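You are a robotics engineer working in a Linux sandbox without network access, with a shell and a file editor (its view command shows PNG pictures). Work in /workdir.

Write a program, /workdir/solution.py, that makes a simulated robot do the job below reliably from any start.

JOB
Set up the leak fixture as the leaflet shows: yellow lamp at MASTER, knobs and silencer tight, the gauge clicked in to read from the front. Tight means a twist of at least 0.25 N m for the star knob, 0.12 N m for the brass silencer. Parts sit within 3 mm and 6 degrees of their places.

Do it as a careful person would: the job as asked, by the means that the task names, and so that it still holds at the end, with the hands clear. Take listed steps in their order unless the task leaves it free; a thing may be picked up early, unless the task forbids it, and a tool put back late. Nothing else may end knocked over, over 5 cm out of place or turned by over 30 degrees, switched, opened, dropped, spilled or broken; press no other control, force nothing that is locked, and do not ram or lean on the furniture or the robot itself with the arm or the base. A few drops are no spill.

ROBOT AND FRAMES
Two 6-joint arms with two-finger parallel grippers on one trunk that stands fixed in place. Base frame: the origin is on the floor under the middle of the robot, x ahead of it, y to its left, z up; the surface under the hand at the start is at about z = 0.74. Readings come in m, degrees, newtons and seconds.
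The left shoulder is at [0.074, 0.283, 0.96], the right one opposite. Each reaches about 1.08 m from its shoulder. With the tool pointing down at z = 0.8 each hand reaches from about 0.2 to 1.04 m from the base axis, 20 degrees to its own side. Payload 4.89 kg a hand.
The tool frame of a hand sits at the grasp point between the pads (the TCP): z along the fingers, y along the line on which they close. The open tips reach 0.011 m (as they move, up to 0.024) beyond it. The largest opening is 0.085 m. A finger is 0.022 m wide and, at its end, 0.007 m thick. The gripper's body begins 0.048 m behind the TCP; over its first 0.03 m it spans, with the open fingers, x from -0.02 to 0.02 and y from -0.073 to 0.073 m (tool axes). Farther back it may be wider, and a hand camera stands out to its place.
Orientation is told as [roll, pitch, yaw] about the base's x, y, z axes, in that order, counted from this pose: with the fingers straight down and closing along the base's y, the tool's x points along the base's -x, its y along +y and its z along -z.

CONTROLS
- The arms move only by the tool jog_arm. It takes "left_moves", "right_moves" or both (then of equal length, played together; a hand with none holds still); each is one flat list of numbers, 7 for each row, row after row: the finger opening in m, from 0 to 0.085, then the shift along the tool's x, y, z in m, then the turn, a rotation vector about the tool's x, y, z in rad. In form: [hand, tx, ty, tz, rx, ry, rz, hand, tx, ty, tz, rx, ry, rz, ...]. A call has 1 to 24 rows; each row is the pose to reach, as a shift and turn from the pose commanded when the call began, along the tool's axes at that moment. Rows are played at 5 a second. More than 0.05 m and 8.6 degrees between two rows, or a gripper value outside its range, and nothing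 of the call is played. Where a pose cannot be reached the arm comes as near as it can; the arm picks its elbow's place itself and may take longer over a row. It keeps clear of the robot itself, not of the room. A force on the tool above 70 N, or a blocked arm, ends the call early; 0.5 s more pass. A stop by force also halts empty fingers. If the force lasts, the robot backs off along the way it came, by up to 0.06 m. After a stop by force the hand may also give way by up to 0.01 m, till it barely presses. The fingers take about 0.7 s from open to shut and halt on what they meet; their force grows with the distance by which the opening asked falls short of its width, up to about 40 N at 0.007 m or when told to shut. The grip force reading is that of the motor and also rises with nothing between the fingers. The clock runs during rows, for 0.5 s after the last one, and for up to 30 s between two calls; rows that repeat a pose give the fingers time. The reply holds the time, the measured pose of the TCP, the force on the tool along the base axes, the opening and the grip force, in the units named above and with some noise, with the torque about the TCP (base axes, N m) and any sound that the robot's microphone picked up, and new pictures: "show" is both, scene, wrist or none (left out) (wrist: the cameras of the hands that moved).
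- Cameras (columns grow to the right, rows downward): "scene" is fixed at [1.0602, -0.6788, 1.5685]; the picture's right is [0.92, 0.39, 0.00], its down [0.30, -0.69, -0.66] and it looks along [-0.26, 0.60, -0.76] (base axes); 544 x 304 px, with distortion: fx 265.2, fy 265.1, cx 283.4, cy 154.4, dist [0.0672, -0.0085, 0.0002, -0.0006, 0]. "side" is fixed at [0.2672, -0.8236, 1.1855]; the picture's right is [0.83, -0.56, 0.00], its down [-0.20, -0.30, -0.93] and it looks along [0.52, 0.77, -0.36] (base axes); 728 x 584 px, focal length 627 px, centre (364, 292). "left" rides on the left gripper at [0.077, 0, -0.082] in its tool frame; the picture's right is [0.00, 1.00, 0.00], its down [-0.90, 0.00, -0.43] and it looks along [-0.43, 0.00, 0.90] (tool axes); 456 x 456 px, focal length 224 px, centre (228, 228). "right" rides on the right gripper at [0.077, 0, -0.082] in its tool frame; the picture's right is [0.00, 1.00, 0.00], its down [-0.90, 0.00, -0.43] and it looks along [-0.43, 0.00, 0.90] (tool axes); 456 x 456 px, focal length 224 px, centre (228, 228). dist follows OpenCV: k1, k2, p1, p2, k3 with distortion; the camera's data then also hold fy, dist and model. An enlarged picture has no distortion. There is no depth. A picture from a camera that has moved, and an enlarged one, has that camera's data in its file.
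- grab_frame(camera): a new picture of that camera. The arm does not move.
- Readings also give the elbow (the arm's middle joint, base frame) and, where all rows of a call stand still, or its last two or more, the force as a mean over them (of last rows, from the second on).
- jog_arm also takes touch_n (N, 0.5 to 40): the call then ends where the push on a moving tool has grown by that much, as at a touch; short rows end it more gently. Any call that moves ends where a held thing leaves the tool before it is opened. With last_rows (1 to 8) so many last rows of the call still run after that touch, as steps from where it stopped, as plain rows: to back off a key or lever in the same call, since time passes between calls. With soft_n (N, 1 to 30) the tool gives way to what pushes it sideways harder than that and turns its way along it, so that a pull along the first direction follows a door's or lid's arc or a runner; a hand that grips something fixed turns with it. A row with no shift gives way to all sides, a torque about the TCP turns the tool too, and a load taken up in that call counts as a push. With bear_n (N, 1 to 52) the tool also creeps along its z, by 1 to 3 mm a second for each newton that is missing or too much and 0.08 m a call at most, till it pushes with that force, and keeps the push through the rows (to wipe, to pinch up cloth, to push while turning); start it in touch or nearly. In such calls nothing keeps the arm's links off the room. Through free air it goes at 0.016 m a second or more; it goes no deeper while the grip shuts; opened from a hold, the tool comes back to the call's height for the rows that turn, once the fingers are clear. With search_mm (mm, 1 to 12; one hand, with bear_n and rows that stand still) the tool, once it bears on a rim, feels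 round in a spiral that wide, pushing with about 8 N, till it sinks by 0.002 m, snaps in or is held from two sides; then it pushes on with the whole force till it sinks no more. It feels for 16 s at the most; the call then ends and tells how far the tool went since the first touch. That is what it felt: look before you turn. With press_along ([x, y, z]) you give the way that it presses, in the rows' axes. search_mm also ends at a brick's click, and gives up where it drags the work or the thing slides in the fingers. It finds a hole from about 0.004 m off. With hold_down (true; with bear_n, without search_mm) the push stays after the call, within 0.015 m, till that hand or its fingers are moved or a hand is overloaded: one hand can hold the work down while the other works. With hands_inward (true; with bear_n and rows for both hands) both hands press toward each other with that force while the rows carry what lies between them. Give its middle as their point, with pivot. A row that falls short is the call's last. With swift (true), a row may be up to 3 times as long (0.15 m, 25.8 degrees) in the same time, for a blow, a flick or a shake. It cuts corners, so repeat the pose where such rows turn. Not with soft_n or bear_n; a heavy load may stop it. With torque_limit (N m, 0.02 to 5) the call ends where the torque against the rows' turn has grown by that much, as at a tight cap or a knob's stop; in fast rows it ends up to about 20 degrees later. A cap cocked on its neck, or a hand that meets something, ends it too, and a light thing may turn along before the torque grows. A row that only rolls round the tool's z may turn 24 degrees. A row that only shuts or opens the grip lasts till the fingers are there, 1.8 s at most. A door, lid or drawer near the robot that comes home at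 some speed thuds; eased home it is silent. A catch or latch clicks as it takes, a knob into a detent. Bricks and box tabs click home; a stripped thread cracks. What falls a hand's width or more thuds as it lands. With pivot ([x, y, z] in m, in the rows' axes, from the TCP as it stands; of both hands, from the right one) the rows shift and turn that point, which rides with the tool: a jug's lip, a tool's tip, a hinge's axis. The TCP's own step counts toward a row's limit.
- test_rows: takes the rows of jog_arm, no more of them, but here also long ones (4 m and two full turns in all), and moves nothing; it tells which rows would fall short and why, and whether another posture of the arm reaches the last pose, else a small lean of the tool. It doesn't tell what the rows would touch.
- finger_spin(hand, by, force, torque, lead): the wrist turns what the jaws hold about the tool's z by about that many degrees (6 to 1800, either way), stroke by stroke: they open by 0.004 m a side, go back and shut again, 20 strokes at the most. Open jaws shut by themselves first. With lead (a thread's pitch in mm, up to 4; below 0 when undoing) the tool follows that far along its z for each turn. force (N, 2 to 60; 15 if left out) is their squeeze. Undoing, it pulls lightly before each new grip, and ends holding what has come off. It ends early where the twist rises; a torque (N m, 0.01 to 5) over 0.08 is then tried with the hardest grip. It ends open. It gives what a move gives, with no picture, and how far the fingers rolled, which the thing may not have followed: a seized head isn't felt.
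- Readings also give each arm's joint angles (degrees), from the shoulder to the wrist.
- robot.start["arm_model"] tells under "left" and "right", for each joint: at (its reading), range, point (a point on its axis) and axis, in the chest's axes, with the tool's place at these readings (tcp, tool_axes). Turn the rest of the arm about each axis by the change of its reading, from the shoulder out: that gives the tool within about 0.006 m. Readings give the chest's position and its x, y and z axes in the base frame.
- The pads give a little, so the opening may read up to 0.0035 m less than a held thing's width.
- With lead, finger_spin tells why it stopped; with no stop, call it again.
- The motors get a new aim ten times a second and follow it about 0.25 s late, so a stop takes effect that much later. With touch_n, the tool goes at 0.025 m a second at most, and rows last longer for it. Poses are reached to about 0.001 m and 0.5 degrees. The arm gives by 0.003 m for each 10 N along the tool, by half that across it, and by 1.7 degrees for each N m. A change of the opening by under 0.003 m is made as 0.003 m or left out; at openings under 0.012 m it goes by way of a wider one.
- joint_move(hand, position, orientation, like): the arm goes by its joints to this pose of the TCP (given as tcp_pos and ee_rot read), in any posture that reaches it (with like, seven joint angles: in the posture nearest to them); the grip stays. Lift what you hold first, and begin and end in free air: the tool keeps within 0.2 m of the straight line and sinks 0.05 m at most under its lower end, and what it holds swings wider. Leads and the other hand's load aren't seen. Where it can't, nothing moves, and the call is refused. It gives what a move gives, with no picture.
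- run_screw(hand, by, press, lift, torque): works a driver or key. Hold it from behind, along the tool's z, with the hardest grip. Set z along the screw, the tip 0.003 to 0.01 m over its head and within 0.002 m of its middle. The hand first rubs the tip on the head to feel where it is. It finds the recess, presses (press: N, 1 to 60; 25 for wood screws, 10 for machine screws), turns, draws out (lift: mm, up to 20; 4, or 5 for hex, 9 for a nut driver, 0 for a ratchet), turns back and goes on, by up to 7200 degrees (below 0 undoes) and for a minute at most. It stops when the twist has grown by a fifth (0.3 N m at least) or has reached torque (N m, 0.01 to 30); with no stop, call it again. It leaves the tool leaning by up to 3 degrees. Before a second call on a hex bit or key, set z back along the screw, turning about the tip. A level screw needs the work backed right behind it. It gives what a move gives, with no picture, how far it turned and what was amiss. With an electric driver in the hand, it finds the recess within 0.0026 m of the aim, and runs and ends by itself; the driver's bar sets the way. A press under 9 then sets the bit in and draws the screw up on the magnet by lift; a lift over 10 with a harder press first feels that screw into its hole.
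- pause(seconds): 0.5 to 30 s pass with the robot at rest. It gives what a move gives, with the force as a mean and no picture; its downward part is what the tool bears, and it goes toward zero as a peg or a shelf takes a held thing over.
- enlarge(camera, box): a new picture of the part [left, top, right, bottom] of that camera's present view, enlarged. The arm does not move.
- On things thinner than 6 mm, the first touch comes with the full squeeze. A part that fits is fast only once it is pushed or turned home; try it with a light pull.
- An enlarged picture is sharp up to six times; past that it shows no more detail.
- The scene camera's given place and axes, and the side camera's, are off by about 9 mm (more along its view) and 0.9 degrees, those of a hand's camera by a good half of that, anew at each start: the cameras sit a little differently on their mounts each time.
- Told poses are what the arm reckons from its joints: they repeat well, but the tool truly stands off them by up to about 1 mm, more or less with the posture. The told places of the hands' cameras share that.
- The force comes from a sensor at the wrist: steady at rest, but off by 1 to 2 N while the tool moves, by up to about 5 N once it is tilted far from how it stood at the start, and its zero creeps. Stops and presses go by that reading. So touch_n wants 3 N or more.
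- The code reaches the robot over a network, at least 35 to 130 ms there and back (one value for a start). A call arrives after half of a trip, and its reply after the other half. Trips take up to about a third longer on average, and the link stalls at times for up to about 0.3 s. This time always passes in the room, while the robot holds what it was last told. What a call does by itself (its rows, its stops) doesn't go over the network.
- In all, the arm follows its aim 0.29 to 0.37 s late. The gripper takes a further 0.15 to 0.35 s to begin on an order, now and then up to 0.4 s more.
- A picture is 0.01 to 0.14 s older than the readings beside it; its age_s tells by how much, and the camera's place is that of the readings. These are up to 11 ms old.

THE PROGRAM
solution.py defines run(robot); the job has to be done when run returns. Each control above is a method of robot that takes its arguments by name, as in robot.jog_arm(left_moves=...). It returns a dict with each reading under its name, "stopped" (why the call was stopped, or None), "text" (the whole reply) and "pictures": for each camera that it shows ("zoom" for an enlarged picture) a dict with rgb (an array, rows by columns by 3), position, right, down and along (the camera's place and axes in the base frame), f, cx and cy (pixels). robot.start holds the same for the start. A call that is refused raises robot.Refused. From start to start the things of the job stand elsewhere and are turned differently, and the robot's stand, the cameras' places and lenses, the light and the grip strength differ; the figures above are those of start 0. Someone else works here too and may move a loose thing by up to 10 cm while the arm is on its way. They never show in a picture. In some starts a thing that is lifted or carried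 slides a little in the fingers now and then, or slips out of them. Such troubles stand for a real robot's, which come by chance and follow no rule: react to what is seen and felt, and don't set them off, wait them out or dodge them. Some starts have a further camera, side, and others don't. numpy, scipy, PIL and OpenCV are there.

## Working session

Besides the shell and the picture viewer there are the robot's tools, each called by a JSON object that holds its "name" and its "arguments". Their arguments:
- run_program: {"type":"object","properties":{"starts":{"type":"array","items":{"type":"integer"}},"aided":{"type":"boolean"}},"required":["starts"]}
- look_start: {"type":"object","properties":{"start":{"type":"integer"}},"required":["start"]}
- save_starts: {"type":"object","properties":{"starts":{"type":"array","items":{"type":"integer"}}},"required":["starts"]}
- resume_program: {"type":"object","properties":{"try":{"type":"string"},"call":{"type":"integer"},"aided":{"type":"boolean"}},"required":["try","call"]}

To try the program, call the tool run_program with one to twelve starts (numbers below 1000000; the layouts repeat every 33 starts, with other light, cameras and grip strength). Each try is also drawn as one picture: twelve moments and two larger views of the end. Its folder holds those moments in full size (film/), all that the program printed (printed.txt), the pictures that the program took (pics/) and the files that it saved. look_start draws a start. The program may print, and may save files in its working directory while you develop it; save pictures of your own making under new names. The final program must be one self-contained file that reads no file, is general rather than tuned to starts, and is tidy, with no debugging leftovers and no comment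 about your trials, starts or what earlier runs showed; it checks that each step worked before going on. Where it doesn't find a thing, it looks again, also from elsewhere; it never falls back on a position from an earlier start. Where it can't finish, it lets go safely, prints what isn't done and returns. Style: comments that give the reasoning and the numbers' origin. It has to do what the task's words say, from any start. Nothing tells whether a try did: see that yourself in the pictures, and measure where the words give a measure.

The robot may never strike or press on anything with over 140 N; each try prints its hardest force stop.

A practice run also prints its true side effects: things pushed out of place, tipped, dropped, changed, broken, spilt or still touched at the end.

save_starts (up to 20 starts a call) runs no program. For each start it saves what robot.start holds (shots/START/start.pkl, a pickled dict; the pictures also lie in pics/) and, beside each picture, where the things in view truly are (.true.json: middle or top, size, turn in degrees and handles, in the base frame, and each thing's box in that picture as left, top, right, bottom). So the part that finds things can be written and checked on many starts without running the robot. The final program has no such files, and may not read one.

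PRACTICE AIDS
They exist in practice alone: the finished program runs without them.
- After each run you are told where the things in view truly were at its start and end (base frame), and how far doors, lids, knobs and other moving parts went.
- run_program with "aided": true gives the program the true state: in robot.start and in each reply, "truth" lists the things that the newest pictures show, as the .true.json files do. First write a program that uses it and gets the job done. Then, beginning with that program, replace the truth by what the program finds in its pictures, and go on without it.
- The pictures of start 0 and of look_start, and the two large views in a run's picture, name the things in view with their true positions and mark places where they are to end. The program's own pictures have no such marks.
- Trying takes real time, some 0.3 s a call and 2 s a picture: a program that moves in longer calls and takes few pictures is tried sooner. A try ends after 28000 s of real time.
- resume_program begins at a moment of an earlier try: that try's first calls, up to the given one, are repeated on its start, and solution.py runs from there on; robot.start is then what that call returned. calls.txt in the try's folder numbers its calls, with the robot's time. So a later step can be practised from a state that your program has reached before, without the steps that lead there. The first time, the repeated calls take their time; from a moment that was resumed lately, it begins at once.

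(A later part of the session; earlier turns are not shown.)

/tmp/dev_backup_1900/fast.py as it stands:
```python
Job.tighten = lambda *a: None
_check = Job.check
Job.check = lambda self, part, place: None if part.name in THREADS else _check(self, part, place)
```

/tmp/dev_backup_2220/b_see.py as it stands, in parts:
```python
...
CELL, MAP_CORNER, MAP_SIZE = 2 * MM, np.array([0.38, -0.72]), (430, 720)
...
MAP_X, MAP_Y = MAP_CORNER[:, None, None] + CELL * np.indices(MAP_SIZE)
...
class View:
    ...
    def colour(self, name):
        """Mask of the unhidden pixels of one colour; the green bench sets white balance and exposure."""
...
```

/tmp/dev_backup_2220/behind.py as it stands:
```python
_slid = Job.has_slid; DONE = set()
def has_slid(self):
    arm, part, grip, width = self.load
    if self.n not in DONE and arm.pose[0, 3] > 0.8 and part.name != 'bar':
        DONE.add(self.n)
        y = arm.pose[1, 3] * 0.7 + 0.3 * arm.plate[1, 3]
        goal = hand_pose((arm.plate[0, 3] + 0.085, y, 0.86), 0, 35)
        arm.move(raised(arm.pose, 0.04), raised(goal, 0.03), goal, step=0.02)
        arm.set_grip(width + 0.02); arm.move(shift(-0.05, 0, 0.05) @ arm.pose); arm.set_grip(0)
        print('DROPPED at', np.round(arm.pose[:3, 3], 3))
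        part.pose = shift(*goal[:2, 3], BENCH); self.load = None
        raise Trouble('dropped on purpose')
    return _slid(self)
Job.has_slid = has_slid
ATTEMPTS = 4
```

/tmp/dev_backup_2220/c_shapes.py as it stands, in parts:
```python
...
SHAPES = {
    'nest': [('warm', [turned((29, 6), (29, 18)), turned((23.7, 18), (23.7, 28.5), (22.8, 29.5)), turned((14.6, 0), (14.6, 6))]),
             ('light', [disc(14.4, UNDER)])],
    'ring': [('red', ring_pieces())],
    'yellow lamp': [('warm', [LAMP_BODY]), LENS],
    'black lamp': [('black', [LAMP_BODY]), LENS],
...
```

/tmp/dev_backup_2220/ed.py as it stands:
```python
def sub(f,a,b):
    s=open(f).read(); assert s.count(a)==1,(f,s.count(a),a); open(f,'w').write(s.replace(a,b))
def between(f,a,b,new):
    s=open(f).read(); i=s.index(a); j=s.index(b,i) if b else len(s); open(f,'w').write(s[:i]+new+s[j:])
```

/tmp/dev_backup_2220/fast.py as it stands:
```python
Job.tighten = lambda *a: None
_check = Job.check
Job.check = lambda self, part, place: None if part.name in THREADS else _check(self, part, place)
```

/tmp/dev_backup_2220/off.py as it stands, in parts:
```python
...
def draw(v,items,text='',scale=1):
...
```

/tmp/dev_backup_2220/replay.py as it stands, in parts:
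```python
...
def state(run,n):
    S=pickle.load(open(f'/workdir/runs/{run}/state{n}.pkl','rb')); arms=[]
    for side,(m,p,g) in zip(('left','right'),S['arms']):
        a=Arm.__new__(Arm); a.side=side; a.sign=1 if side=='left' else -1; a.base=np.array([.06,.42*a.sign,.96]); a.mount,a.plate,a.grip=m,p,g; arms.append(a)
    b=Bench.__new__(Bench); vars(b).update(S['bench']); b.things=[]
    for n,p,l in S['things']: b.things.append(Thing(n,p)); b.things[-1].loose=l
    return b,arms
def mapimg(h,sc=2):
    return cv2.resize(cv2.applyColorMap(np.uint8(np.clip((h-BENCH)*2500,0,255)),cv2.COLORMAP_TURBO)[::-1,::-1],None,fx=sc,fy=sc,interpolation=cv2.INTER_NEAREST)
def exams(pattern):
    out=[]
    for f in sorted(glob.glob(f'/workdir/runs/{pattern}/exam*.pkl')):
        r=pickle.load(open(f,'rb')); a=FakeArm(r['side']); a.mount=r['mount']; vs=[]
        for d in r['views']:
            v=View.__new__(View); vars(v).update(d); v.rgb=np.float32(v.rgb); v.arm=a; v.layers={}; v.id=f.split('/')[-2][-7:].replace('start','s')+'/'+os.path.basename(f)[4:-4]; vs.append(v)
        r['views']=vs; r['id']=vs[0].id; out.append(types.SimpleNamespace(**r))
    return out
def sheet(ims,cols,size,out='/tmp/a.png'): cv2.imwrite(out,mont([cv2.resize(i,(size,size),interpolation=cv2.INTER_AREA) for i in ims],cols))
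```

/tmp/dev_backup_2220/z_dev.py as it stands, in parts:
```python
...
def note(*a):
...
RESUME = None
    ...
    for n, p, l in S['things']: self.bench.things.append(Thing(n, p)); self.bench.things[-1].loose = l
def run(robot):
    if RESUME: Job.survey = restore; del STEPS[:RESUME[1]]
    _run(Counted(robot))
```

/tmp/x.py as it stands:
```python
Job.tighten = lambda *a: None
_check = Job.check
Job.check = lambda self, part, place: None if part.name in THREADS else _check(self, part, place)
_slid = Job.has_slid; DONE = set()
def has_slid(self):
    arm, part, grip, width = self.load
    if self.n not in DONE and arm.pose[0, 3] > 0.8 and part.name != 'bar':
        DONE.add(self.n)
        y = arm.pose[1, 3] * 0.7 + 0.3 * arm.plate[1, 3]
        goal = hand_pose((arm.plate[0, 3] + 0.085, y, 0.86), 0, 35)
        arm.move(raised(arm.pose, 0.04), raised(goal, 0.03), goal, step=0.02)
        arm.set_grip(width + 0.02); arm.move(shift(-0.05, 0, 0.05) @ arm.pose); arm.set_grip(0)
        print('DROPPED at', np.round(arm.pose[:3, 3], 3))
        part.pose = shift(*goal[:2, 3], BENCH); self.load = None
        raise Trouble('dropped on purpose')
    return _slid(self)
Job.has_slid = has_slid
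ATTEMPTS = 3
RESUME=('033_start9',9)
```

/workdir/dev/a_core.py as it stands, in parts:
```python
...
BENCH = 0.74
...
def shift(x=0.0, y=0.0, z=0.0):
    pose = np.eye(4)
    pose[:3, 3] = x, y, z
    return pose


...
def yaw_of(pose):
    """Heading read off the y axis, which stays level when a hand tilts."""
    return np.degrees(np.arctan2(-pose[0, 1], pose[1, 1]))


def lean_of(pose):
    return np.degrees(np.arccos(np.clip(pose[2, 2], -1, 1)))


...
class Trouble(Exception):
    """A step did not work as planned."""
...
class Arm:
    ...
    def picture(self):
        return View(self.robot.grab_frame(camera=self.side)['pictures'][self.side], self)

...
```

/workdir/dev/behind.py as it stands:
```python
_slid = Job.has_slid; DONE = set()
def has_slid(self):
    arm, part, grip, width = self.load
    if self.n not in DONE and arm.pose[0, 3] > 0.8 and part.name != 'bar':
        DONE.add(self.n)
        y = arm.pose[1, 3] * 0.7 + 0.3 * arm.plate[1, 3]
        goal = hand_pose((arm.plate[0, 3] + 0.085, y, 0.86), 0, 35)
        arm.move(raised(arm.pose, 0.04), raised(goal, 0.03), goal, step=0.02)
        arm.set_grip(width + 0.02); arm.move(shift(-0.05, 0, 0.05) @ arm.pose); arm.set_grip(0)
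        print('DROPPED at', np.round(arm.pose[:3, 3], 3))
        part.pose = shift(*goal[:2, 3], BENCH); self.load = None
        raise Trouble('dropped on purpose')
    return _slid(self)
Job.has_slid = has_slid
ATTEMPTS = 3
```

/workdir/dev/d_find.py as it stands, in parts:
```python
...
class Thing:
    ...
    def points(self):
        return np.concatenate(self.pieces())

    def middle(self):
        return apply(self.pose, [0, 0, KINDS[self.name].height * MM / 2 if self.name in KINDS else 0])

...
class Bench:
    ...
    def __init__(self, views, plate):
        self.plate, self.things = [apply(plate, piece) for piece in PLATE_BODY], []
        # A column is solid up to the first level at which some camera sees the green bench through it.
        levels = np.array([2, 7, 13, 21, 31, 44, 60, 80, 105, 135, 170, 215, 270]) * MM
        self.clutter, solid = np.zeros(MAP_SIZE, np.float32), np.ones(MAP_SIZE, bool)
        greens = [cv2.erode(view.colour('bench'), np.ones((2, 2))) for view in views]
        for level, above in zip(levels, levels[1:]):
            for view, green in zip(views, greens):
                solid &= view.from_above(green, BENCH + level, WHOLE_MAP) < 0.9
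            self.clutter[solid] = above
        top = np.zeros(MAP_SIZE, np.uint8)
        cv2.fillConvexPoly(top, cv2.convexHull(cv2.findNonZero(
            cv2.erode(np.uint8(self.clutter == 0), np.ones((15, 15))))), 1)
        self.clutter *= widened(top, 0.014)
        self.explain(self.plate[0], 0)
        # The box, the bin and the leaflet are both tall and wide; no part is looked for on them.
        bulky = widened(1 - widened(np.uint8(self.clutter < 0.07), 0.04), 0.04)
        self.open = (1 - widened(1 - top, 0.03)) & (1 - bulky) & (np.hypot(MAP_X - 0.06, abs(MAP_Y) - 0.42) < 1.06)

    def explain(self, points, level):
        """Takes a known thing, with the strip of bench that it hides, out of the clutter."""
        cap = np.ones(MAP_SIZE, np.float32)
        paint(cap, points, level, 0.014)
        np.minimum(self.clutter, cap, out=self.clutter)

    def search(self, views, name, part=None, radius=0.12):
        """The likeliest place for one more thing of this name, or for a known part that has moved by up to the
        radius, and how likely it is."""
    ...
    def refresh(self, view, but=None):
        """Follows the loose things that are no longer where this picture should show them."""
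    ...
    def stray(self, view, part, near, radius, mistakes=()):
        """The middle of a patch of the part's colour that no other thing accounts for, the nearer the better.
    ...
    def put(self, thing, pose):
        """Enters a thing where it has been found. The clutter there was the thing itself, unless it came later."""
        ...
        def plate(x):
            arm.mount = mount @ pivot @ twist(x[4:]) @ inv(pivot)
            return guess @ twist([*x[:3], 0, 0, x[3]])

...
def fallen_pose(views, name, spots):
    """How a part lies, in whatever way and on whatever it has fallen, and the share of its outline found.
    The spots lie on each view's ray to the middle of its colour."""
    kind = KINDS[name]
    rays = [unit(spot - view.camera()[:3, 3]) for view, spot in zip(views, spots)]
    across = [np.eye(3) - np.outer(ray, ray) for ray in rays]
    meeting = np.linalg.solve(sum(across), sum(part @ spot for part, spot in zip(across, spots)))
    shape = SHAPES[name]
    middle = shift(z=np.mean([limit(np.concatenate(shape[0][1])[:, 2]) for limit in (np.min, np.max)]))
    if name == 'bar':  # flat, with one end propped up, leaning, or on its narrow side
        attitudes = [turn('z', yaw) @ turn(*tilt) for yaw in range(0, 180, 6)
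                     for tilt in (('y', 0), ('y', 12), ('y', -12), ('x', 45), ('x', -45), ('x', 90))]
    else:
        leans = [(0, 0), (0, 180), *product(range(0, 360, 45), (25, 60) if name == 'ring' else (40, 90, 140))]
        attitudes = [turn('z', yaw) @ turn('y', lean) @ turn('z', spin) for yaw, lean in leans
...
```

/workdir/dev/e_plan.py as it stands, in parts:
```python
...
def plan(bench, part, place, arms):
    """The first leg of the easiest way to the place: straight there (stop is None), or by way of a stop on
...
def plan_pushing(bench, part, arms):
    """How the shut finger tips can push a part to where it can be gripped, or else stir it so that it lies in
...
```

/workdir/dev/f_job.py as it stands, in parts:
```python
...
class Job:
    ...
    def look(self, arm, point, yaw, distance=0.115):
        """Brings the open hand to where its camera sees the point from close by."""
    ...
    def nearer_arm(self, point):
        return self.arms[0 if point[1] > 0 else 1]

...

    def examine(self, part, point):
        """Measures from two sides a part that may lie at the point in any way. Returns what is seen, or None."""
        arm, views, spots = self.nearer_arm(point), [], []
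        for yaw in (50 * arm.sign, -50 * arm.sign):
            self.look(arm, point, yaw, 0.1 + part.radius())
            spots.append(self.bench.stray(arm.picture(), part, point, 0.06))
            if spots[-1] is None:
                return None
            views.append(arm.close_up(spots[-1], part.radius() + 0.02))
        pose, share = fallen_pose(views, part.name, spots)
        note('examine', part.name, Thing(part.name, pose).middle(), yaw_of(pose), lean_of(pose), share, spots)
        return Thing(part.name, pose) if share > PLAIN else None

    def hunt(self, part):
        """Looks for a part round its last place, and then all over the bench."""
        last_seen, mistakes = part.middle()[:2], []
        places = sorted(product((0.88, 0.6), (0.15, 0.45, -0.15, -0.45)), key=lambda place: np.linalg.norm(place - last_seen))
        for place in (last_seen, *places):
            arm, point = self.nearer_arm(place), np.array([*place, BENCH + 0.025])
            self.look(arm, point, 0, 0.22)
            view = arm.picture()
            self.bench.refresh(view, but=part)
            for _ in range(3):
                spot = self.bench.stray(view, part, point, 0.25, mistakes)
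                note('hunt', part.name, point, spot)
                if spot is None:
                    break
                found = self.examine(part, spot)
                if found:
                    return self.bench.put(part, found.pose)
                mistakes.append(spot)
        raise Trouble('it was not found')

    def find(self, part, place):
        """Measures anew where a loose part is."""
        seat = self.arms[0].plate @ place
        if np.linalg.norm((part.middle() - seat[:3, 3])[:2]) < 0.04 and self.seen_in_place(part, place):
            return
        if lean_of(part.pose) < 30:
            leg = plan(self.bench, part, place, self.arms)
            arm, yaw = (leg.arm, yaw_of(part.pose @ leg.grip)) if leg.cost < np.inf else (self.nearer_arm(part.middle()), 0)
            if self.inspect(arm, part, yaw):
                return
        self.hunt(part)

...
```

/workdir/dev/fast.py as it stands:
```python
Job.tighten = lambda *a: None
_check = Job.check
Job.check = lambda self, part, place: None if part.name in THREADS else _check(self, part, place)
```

```bash
cd /workdir/dev; python3 - <<'E'
from ed import *
sub('d_find.py','''abs(MAP_Y) - 0.42) < 1.06)
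''','''abs(MAP_Y) - 0.42) < 1.06)
        self.slope_leaflet(plate)

    def slope_leaflet(self, plate):
        """No camera sees green through the air over the leaflet, so it comes out as an upright wall behind the plate.
        In truth it rises at about 60 degrees, which leaves the fingers room at its foot."""
        depth = np.cumsum((self.clutter > 0.07) & (MAP_X > plate[0, 3]), 0) * CELL
        foot = (depth > 0) & (depth < 0.03) & (abs(MAP_Y - plate[1, 3]) < 0.22)
        self.clutter[foot] = np.minimum(self.clutter, 0.01 + 2.1 * depth)[foot]
''')
sub('replay.py',"    return b,arms\n","    b.slope_leaflet(arms[0].plate)\n    return b,arms\n")
sub('z_dev.py',"def run(robot):","    if RESUME[0] < '038': self.bench.slope_leaflet(self.arms[0].plate)\ndef run(robot):")
E
./mk; timeout 280 python3 t38.py 60 1 other behind; cat > /tmp/p.py <<'E'
import sys; sys.path.insert(0,'/workdir/dev')
from replay import *
b,arms=state('037_start9',10)
part=[t for t in b.things if t.name=='knob' and t.loose][0]
for r in exams('037_start9')[-2:]:
    part.pose=r.pose; P=part.points()
    print(plan(b,part,shift(0,-.112,.067),arms).cost)
    arm,pose,way=plan_pushing(b,part,arms)
    print(pose[:3,3]*1000,'yaw',yaw_of(pose),'tilt',180-lean_of(pose),'way',way*1000)
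E
python3 /tmp/p.py; sed -n 325,345p ../runs/037_start9/calls.txt | tr '\n' ';'
```

```text
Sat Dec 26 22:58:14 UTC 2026
['other', 'behind'] [(('loop', 12), 1), (('noroom', 0), 1), (('noroom', 1), 5), (('noroom', 2), 1), (('ok', 0), 43), (('ok', 1), 8), (('ok', 4), 1)]
inf
[ 959.3 -154.8  784.7] yaw -5.999999999999997 tilt 30.0 way [10.6 39.6  0. ]
inf
[ 959.6 -154.9  784.7] yaw -5.999999999999997 tilt 30.0 way [10.6 39.6  0. ]
325 662.2 s jog_arm;326 663.1 s jog_arm;327 666.5 s jog_arm;328 668.3 s jog_arm;329 669.8 s jog_arm;330 671.6 s jog_arm;331 673.1 s jog_arm;332 674.7 s jog_arm;333 678.8 s jog_arm;334 678.9 s grab_frame;335 679.0 s enlarge;336 682.1 s jog_arm;337 682.1 s grab_frame;338 686.1 s jog_arm;339 686.2 s grab_frame;340 686.3 s enlarge;341 691.1 s jog_arm;342 691.1 s grab_frame;343 691.2 s enlarge;344 701.7 s jog_arm;345 703.2 s jog_arm;
```

```bash
cd /workdir/dev; (cat fast.py behind.py; printf "RESUME=('037_start9',10)\n") > /tmp/x.py; ./mk /tmp/x.py
```

```text
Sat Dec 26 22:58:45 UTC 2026
```

{"name": "resume_program", "arguments": {"try": "037_start9", "call": 310, "aided": true}}

```text
start 9: the program ran to its end; ended at 1065 s after 193 calls; force stops 0; side effects: none; picture: runs/038_start9/film.png
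truly, at the start (base frame, m): nylon nest middle [0.554, 0.196, 0.755], turned 98.0 degrees; seal ring middle [0.625, -0.307, 0.754], turned -95.0 degrees; master marker lamp middle [0.726, -0.077, 0.753], turned -73.0 degrees; test bell middle [0.688, 0.408, 0.758], turned 87.0 degrees; nylon nest middle [0.584, -0.008, 0.755], turned 53.0 degrees; seal ring middle [0.618, -0.396, 0.754], turned -95.0 degrees; marker lamp middle [0.74, 0.03, 0.753], turned 114.0 degrees; test bell middle [0.791, 0.232, 0.758], turned 0.0 degrees; clamp bar middle [0.648, -0.238, 0.747], turned 0.0 degrees; star knob middle [0.707, -0.394, 0.752], turned -120.0 degrees; star knob middle [0.815, -0.323, 0.752], turned 67.0 degrees; pressure gauge middle [1.018, 0.39, 0.761], turned -39.0 degrees; brass silencer middle [0.921, 0.227, 0.773], turned -85.0 degrees; fittings holder middle [0.918, 0.263, 0.75], turned -85.0 degrees; seal rest middle [0.621, -0.351, 0.746], turned -95.0 degrees
truly, at the end (base frame, m): nylon nest middle [0.89, -0.005, 0.77], turned 93.0 degrees; seal ring middle [0.89, -0.005, 0.776], turned -76.0 degrees; master marker lamp middle [0.891, -0.005, 0.787], turned -62.0 degrees; test bell middle [0.89, -0.005, 0.797], turned 39.0 degrees; nylon nest middle [0.89, -0.095, 0.77], turned 71.0 degrees; seal ring middle [0.889, -0.095, 0.776], turned -109.0 degrees; marker lamp middle [0.89, -0.095, 0.787], turned 126.0 degrees; test bell middle [0.889, -0.094, 0.797], turned -25.0 degrees; clamp bar middle [0.891, -0.05, 0.822], turned 90.0 degrees; star knob middle [0.963, -0.112, 0.758], turned -89.0 degrees; star knob middle [0.89, -0.162, 0.847], turned -37.0 degrees; pressure gauge middle [0.974, 0.076, 0.755], turned -40.0 degrees; brass silencer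 middle [0.921, 0.227, 0.773], turned -85.0 degrees; seal rest middle [0.621, -0.351, 0.746], turned -95.0 degrees
d): the force on the tool changed by as much as was asked; the  heard=None
[834.7] pull True 0.00 
[839.2] ===== gauge 175 
STATE 11 call 402
[851.9] inspect gauge [1.02  0.39  0.746] [1.0189 0.3905 0.74  ] 51.00 0.00 0.90 | truth-believed [-2. -0. -6.] yaw -39.0 tilt 0
[851.9] leg 8.97 left -3.00 20.00 False 
[856.0] hover gauge [-0.1 -0.   0. ] -0.00 1.00 0.95 | truth-believed [-0.9 -0.5  0. ] yaw -39.0 tilt 0
DROPPED at [0.925 0.074 0.911]
gauge: dropped on purpose
[893.1] moved gauge [0.9756 0.0747 0.74  ] [0.96  0.092 0.746] 0.29 0.93 
[893.1] inspect gauge [0.96  0.092 0.746] [0.9617 0.0877 0.74  ] -7.00 0.00 0.22 | truth-believed [ 14. -16. -12.] yaw -40.0 tilt 52
[898.1] hunt gauge [0.96  0.092 0.765] None 
[900.7] hunt gauge [0.88  0.15  0.765] [0.986 0.08  0.765] 
[904.2] hunt gauge [0.88  0.15  0.765] None 
[916.8] hunt gauge [ 0.88  -0.15   0.765] None 
[926.1] hunt gauge [0.6   0.15  0.765] None 
[931.0] hunt gauge [0.88  0.45  0.765] None 
[939.2] hunt gauge [ 0.6   -0.15   0.765] [ 0.618 -0.312  0.765] 
[943.3] hunt gauge [ 0.6   -0.15   0.765] [ 0.612 -0.38   0.765] 
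[951.0] examine gauge [ 0.6 -0.4  0.8] -29.51 79.53 0.33 [array([ 0.612, -0.386,  0.765]), array([ 0.614, -0.388,  0. | truth-believed [368.9 465.6  -5.5] yaw -40.0 tilt 52
[951.0] hunt gauge [ 0.6   -0.15   0.765] None 
[961.4] hunt gauge [0.6   0.45  0.765] None 
[967.9] hunt gauge [ 0.88  -0.45   0.765] None 
[972.0] hunt gauge [ 0.6   -0.45   0.765] None 
gauge: it was not found
[981.6] inspect gauge [0.96  0.092 0.746] [0.9579 0.0862 0.746 ] 58.00 0.00 0.15 | truth-believed [ 14. -16. -12.] yaw -40.0 tilt 52
[985.3] hunt gauge [0.96  0.092 0.765] None 
[988.0] hunt gauge [0.88  0.15  0.765] [0.986 0.08  0.765] 
[991.5] hunt gauge [0.88  0.15  0.765] None 
[1003.5] hunt gauge [ 0.88  -0.15   0.765] None 
[1012.8] hunt gauge [0.6   0.15  0.765] None 
[1017.7] hunt gauge [0.88  0.45  0.765] None 
[1026.2] hunt gauge [ 0.6   -0.15   0.765] [ 0.618 -0.316  0.765] 
[1030.2] hunt gauge [ 0.6   -0.15   0.765] [ 0.612 -0.38   0.765] 
[1037.9] examine gauge [ 0.6 -0.4  0.8] -2.16 78.80 0.30 [array([ 0.612, -0.386,  0.765]), array([ 0.614, -0.39 ,  0. | truth-believed [369.2 465.4  -5.4] yaw -40.0 tilt 52
[1037.9] hunt gauge [ 0.6   -0.15   0.765] None 
[1048.2] hunt gauge [0.6   0.45  0.765] None 
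[1054.7] hunt gauge [ 0.88  -0.45   0.765] None 
[1058.8] hunt gauge [ 0.6   -0.45   0.765] None 
gauge: it was not found
Stopped: the gauge could not be fitted. Not done: gauge, silencer
```

```bash
cd /workdir; cut -c1-200 runs/038_start9/printed.txt | sed 's/\[array.*|/|/' | head -36; ls runs/038_start9/pics/*.png | wc -l; ls runs/038_start9/pics/*.png | tail -52 | head -14
```

```text
[632.0] ===== knob -112 
STATE 10 call 310
[643.8] inspect knob [ 0.704 -0.392  0.74 ] [ 0.7063 -0.3937  0.74  ] 30.39 0.00 0.91 | truth-believed [ 3. -2.  0.] yaw -120.0 tilt 0
[643.8] leg 6.19 right -11.61 0.00 False 
[647.5] hover knob [0.  0.2 0. ] -0.11 1.00 0.95 | truth-believed [ 0.7 -0.3  0. ] yaw -120.0 tilt 0
DROPPED at [ 0.924 -0.127  0.91 ]
knob: dropped on purpose
[679.6] inspect knob [ 0.9743 -0.128   0.74  ] [ 0.9762 -0.1306  0.74  ] -4.36 0.00 0.14 | truth-believed [-11.3 -14.    6. ] yaw -82.0 tilt 90
[682.9] hunt knob [ 0.9743 -0.128   0.765 ] [ 0.956 -0.142  0.765] 
[691.9] examine knob [ 1.  -0.1  0.8] -169.75 90.46 0.75 | truth-believed [ 2.4 -0.5 -1.4] yaw -82.0 tilt 90
[715.3] pushed [10.6 39.6  0. ] [10.6 39.3] 
[720.5] hunt knob [ 0.968 -0.114  0.765] [ 0.958 -0.112  0.765] 
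[729.7] examine knob [ 1.  -0.1  0.8] 176.47 92.17 0.48 | truth-believed [ 1.3 -0.4 -1.6] yaw -89.0 tilt 90
[729.7] hunt knob [ 0.968 -0.114  0.765] [0.998 0.09  0.765] 
[755.0] examine knob [1.  0.1 0.8] 108.49 0.00 0.90 | truth-believed [-1.1 -0.7 -0. ] yaw 19.0 tilt 0
[755.0] leg 18.42 left -17.51 30.00 True 
[768.3] hover knob [ 0.5 -0.3  0. ] 0.17 1.00 0.88 | truth-believed [-1.1 -0.7 -0. ] yaw 19.0 tilt 0
[785.2] in hand knob [-0.2  0.7  0.5] 0.83 0.72 0.78 | truth-believed [-1.4 -0.8 -0.1] yaw 13.0 tilt 0
   [790.5] left p=[654.3   1.4 774.1] w=36.7 gf=43.8 F=[ 2.8 -0.6  1. ] M=[ 0.08  0.35 -0.08] stop=stopped in row 10 (left hand): the force on the tool changed by as much as was asked; the  heard=None
[808.0] inspect knob [ 0.6601 -0.0012  0.7399] [ 0.6573 -0.0008  0.74  ] 42.78 0.00 0.93 | truth-believed [-1.   0.2  0.1] yaw 13.0 tilt 0
[808.0] leg 6.18 right 24.78 0.00 False 
[811.6] hover knob [-0.1 -0.   0. ] -0.06 1.00 0.95 | truth-believed [ 1.7 -0.2  0. ] yaw 13.0 tilt 0
[826.1] in hand knob [-0.1  0.3 -0.1] 1.39 0.79 0.55 | truth-believed [ 1.  -0.5 -0.2] yaw 23.0 tilt 0
   [830.3] right p=[ 888.7 -161.3  867.3] w=36.0 gf=43.7 F=[ 0.2 -0.3 -0.3] M=[ 0.14  0.01 -0.03] stop=stopped in row 4 (right hand): the force on the tool changed by as much as was asked; the  heard=
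[830.3] above its depth 1.23 
[830.3] above its depth 1.23 
   [834.7] right p=[ 888.5 -160.9  867.1] w=36.0 gf=43.4 F=[-0.4  0.1 -2. ] M=[0.17 0.03 0.04] stop=stopped in row 6 (right hand): the force on the tool changed by as much as was asked; the  heard=Non
[834.7] pull True 0.00 
[839.2] ===== gauge 175 
STATE 11 call 402
[851.9] inspect gauge [1.02  0.39  0.746] [1.0189 0.3905 0.74  ] 51.00 0.00 0.90 | truth-believed [-2. -0. -6.] yaw -39.0 tilt 0
[851.9] leg 8.97 left -3.00 20.00 False 
[856.0] hover gauge [-0.1 -0.   0. ] -0.00 1.00 0.95 | truth-believed [-0.9 -0.5  0. ] yaw -39.0 tilt 0
DROPPED at [0.925 0.074 0.911]
gauge: dropped on purpose
[893.1] moved gauge [0.9756 0.0747 0.74  ] [0.96  0.092 0.746] 0.29 0.93 
64
runs/038_start9/pics/401_right.png
runs/038_start9/pics/403_right.png
runs/038_start9/pics/404_zoom.png
runs/038_start9/pics/406_right.png
runs/038_start9/pics/407_zoom.png
runs/038_start9/pics/413_left.png
runs/038_start9/pics/414_zoom.png
runs/038_start9/pics/416_left.png
runs/038_start9/pics/417_zoom.png
runs/038_start9/pics/419_zoom.png
runs/038_start9/pics/427_zoom.png
runs/038_start9/pics/438_right.png
runs/038_start9/pics/439_zoom.png
runs/038_start9/pics/441_zoom.png
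```

```bash
cd /workdir/dev; cat > /tmp/p2.py <<'E'
import sys; sys.path.insert(0,'/workdir/dev')
from replay import *
ims=[]
for r in exams('038_start9')[1:2]:
    ims+=[draw(v,[(r.pose,SHAPES['knob'])]) for v in r.views]
f=[x for x in sorted(glob.glob('/workdir/runs/038_start9/pics/*.png')) if int(os.path.basename(x)[:3])>427]
f=[x for x in f if 'left' in x or 'zoom' in x][2:]
for x in f[:10]:
    im=cv2.imread(x); cv2.putText(im,os.path.basename(x),(3,14),0,.5,(0,255,255)); ims.append(im)
sheet(ims,4,456)
E
python3 /tmp/p2.py
```

```text
(no output)
```

View /tmp/a.png

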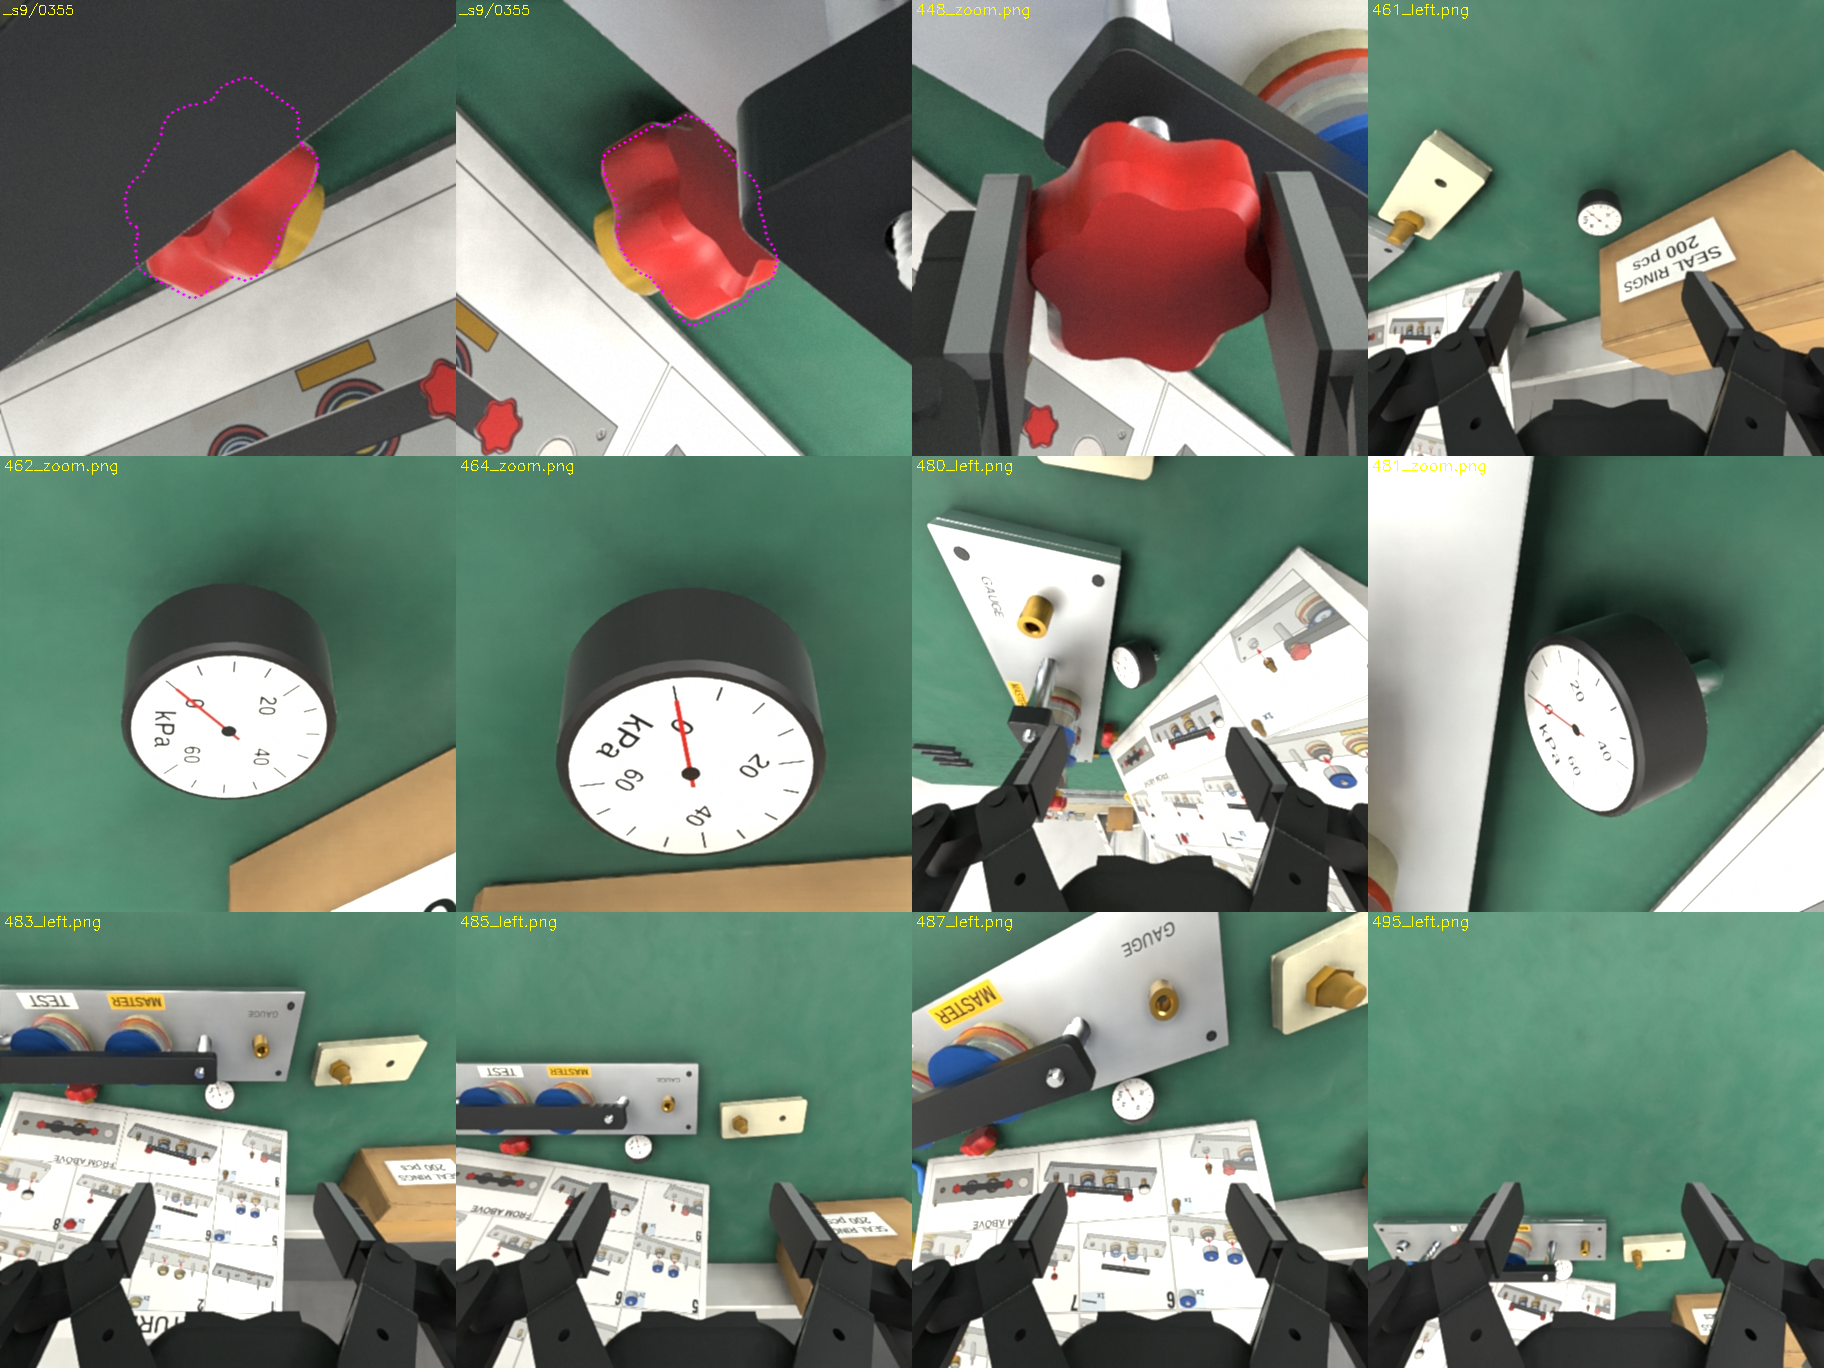

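```bash
cd /workdir/dev; python3 - <<'E'
from ed import *
sub('f_job.py','def examine(self, part, point):','def examine(self, part, point, aside=0):')
sub('f_job.py','''        for yaw in (50 * arm.sign, -50 * arm.sign):
''','''        for yaw in (aside + 50 * arm.sign, aside - 50 * arm.sign):
''')
between('f_job.py','    def hunt(self','    def find(self','''    def hunt(self, part):
        """Looks for a part round its last place, and then all over the bench. Failing that it looks again from
        other sides, since the part may lie behind something or show a face of another colour."""
        last_seen, mistakes = part.middle()[:2], {0: [], 40: [], -40: []}
        places = product((0.88, 0.6), (0.15, 0.45, -0.15, -0.45))
        places = last_seen, *sorted(places, key=lambda place: np.linalg.norm(place - last_seen))
        for aside, place in product(mistakes, places):
            arm, point = self.nearer_arm(place), np.array([*place, BENCH + 0.025])
            self.look(arm, point, aside, 0.22)
            view = arm.picture()
            self.bench.refresh(view, but=part)
            for _ in range(3):
                spot = self.bench.stray(view, part, point, 0.25, mistakes[aside])
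                note('hunt', part.name, point, spot, aside)
                if spot is None:
                    break
                found = self.examine(part, spot, aside)
                if found:
                    return self.bench.put(part, found.pose)
                mistakes[aside].append(spot)
        raise Trouble('it was not found')

''')
sub('d_find.py','''    across = [np.eye(3) - np.outer(ray, ray) for ray in rays]
''','''    across = [np.eye(3) - 0.9999 * np.outer(ray, ray) for ray in rays]  # short of 1, for rays that run side by side
''')
E
sed -n 420,445p ../runs/038_start9/calls.txt | tr '\n' ';'; grep -n "^4[5-9][0-9] " ../runs/038_start9/calls.txt | cut -d: -f2| tr '\n' ';'; grep "STATE" ../runs/038_start9/printed.txt; head -3 ../runs/038_start9/calls.txt
```

```text
420 880.5 s jog_arm;421 882.1 s jog_arm;422 884.2 s jog_arm;423 885.8 s jog_arm;424 887.4 s jog_arm;425 893.1 s jog_arm;426 893.1 s grab_frame;427 893.2 s enlarge;428 898.1 s jog_arm;429 898.1 s grab_frame;430 900.7 s jog_arm;431 900.8 s grab_frame;432 904.2 s jog_arm;433 904.3 s grab_frame;434 909.7 s jog_arm;435 911.2 s jog_arm;436 916.8 s jog_arm;437 916.9 s grab_frame;438 921.7 s jog_arm;439 926.1 s jog_arm;440 926.1 s grab_frame;441 931.0 s jog_arm;442 931.0 s grab_frame;443 935.0 s jog_arm;444 939.2 s jog_arm;445 939.3 s grab_frame;450 946.2 s enlarge;451 951.0 s jog_arm;452 951.0 s grab_frame;453 951.1 s enlarge;454 959.0 s jog_arm;455 961.4 s jog_arm;456 961.5 s grab_frame;457 963.7 s jog_arm;458 967.9 s jog_arm;459 967.9 s grab_frame;460 972.0 s jog_arm;461 972.0 s grab_frame;462 974.4 s jog_arm;463 979.8 s jog_arm;464 981.6 s jog_arm;465 981.6 s grab_frame;466 981.7 s enlarge;467 985.3 s jog_arm;468 985.3 s grab_frame;469 988.0 s jog_arm;470 988.0 s grab_frame;471 991.5 s jog_arm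;472 991.5 s grab_frame;473 997.0 s jog_arm;474 998.5 s jog_arm;475 1003.5 s jog_arm;476 1003.6 s grab_frame;477 1008.4 s jog_arm;478 1012.8 s jog_arm;479 1012.9 s grab_frame;480 1017.7 s jog_arm;481 1017.8 s grab_frame;482 1021.8 s jog_arm;483 1026.2 s jog_arm;484 1026.2 s grab_frame;485 1030.2 s jog_arm;486 1030.3 s grab_frame;487 1033.0 s jog_arm;488 1033.0 s grab_frame;489 1033.1 s enlarge;490 1037.9 s jog_arm;491 1038.0 s grab_frame;492 1038.1 s enlarge;493 1045.9 s jog_arm;494 1048.2 s jog_arm;495 1048.3 s grab_frame;496 1050.5 s jog_arm;497 1054.7 s jog_arm;498 1054.7 s grab_frame;499 1058.8 s jog_arm;STATE 10 call 310
STATE 11 call 402
1 1.8 s jog_arm
2 1.8 s grab_frame
3 5.0 s jog_arm
```

```bash
cd /workdir; ls dev; wc -l dev/*.py; cat dev/mk; cat dev/mkfinal; ls runs | tail -20
```

```text
a_core.py
b_see.py
ba.py
ba0.json
ba1.json
ba2.py
ba3.py
ba4.py
behind.py
c_shapes.py
d_find.py
drop.py
drop2.py
e1.py
e2.py
e3.py
e_plan.py
ed.py
f_job.py
fast.py
lib0.py
m.py
mk
mkfinal
mont.py
mount0.pkl
odd
odd2
off.py
ortho.py
probe.py
r.py
replay.py
t1.py
t10.py
t11.py
t12.py
t13.py
t14.py
t15.py
t16.py
t17.py
t18.py
t19.py
t2.py
t20.py
t21.py
t22.py
t23.py
t24.py
t25.py
t26.py
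t27.py
t28.py
t29.py
t3.py
t30.py
t31.py
t32.py
t33.py
t34.py
t35.py
t36.py
t37.py
t38.py
t39.py
t4.py
t5.py
t6.py
t7.py
t8.py
t9.py
vt.py
x1.py
x2.py
x3.py
x4.py
x5.py
x6.py
x7.py
x_common.py
z_dev.py
   243 dev/a_core.py
   247 dev/b_see.py
    94 dev/ba.py
    20 dev/ba2.py
    19 dev/ba3.py
    22 dev/ba4.py
    15 dev/behind.py
    67 dev/c_shapes.py
   377 dev/d_find.py
    26 dev/drop.py
    16 dev/drop2.py
    28 dev/e1.py
    22 dev/e2.py
    19 dev/e3.py
   208 dev/e_plan.py
     4 dev/ed.py
   534 dev/f_job.py
     3 dev/fast.py
    38 dev/lib0.py
    18 dev/m.py
    18 dev/mont.py
    42 dev/off.py
    26 dev/ortho.py
    27 dev/probe.py
    19 dev/r.py
    33 dev/replay.py
    21 dev/t1.py
    10 dev/t10.py
    16 dev/t11.py
     7 dev/t12.py
    33 dev/t13.py
    18 dev/t14.py
    15 dev/t15.py
    24 dev/t16.py
    15 dev/t17.py
    14 dev/t18.py
    14 dev/t19.py
    23 dev/t2.py
    10 dev/t20.py
    20 dev/t21.py
     8 dev/t22.py
    12 dev/t23.py
    11 dev/t24.py
    18 dev/t25.py
     9 dev/t26.py
    21 dev/t27.py
    53 dev/t28.py
     8 dev/t29.py
     5 dev/t3.py
    16 dev/t30.py
    12 dev/t31.py
     6 dev/t32.py
     4 dev/t33.py
    24 dev/t34.py
     5 dev/t35.py
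    50 dev/t36.py
    16 dev/t37.py
    61 dev/t38.py
    63 dev/t39.py
    24 dev/t4.py
    19 dev/t5.py
    11 dev/t6.py
    50 dev/t7.py
    16 dev/t8.py
    30 dev/t9.py
    29 dev/vt.py
    19 dev/x1.py
    21 dev/x2.py
    13 dev/x3.py
    55 dev/x4.py
    20 dev/x5.py
    22 dev/x6.py
    39 dev/x7.py
    48 dev/x_common.py
    64 dev/z_dev.py
  3307 total
#!/bin/bash
cd /workdir/dev; cat a_core.py b_see.py c_shapes.py d_find.py e_plan.py f_job.py z_dev.py $1 > ../solution.py; python3 -m pyflakes ../solution.py 2>/dev/null || python3 -m py_compile ../solution.py; date
#!/bin/bash
cd /workdir/dev; cat a_core.py b_see.py c_shapes.py d_find.py e_plan.py f_job.py | grep -v '^ *note(\|^ *log(self)' > ${1:-../solution.py}; python3 -m py_compile ${1:-../solution.py}; wc -l ${1:-../solution.py}; date
025_start19
026_start18
027_start18
028_start18
029_start18
030_start16
031_start0
031_start2
031_start3
031_start4
032_start3
033_start10
033_start11
033_start13
033_start9
034_start2
035_start9
036_start9
037_start9
038_start9
```

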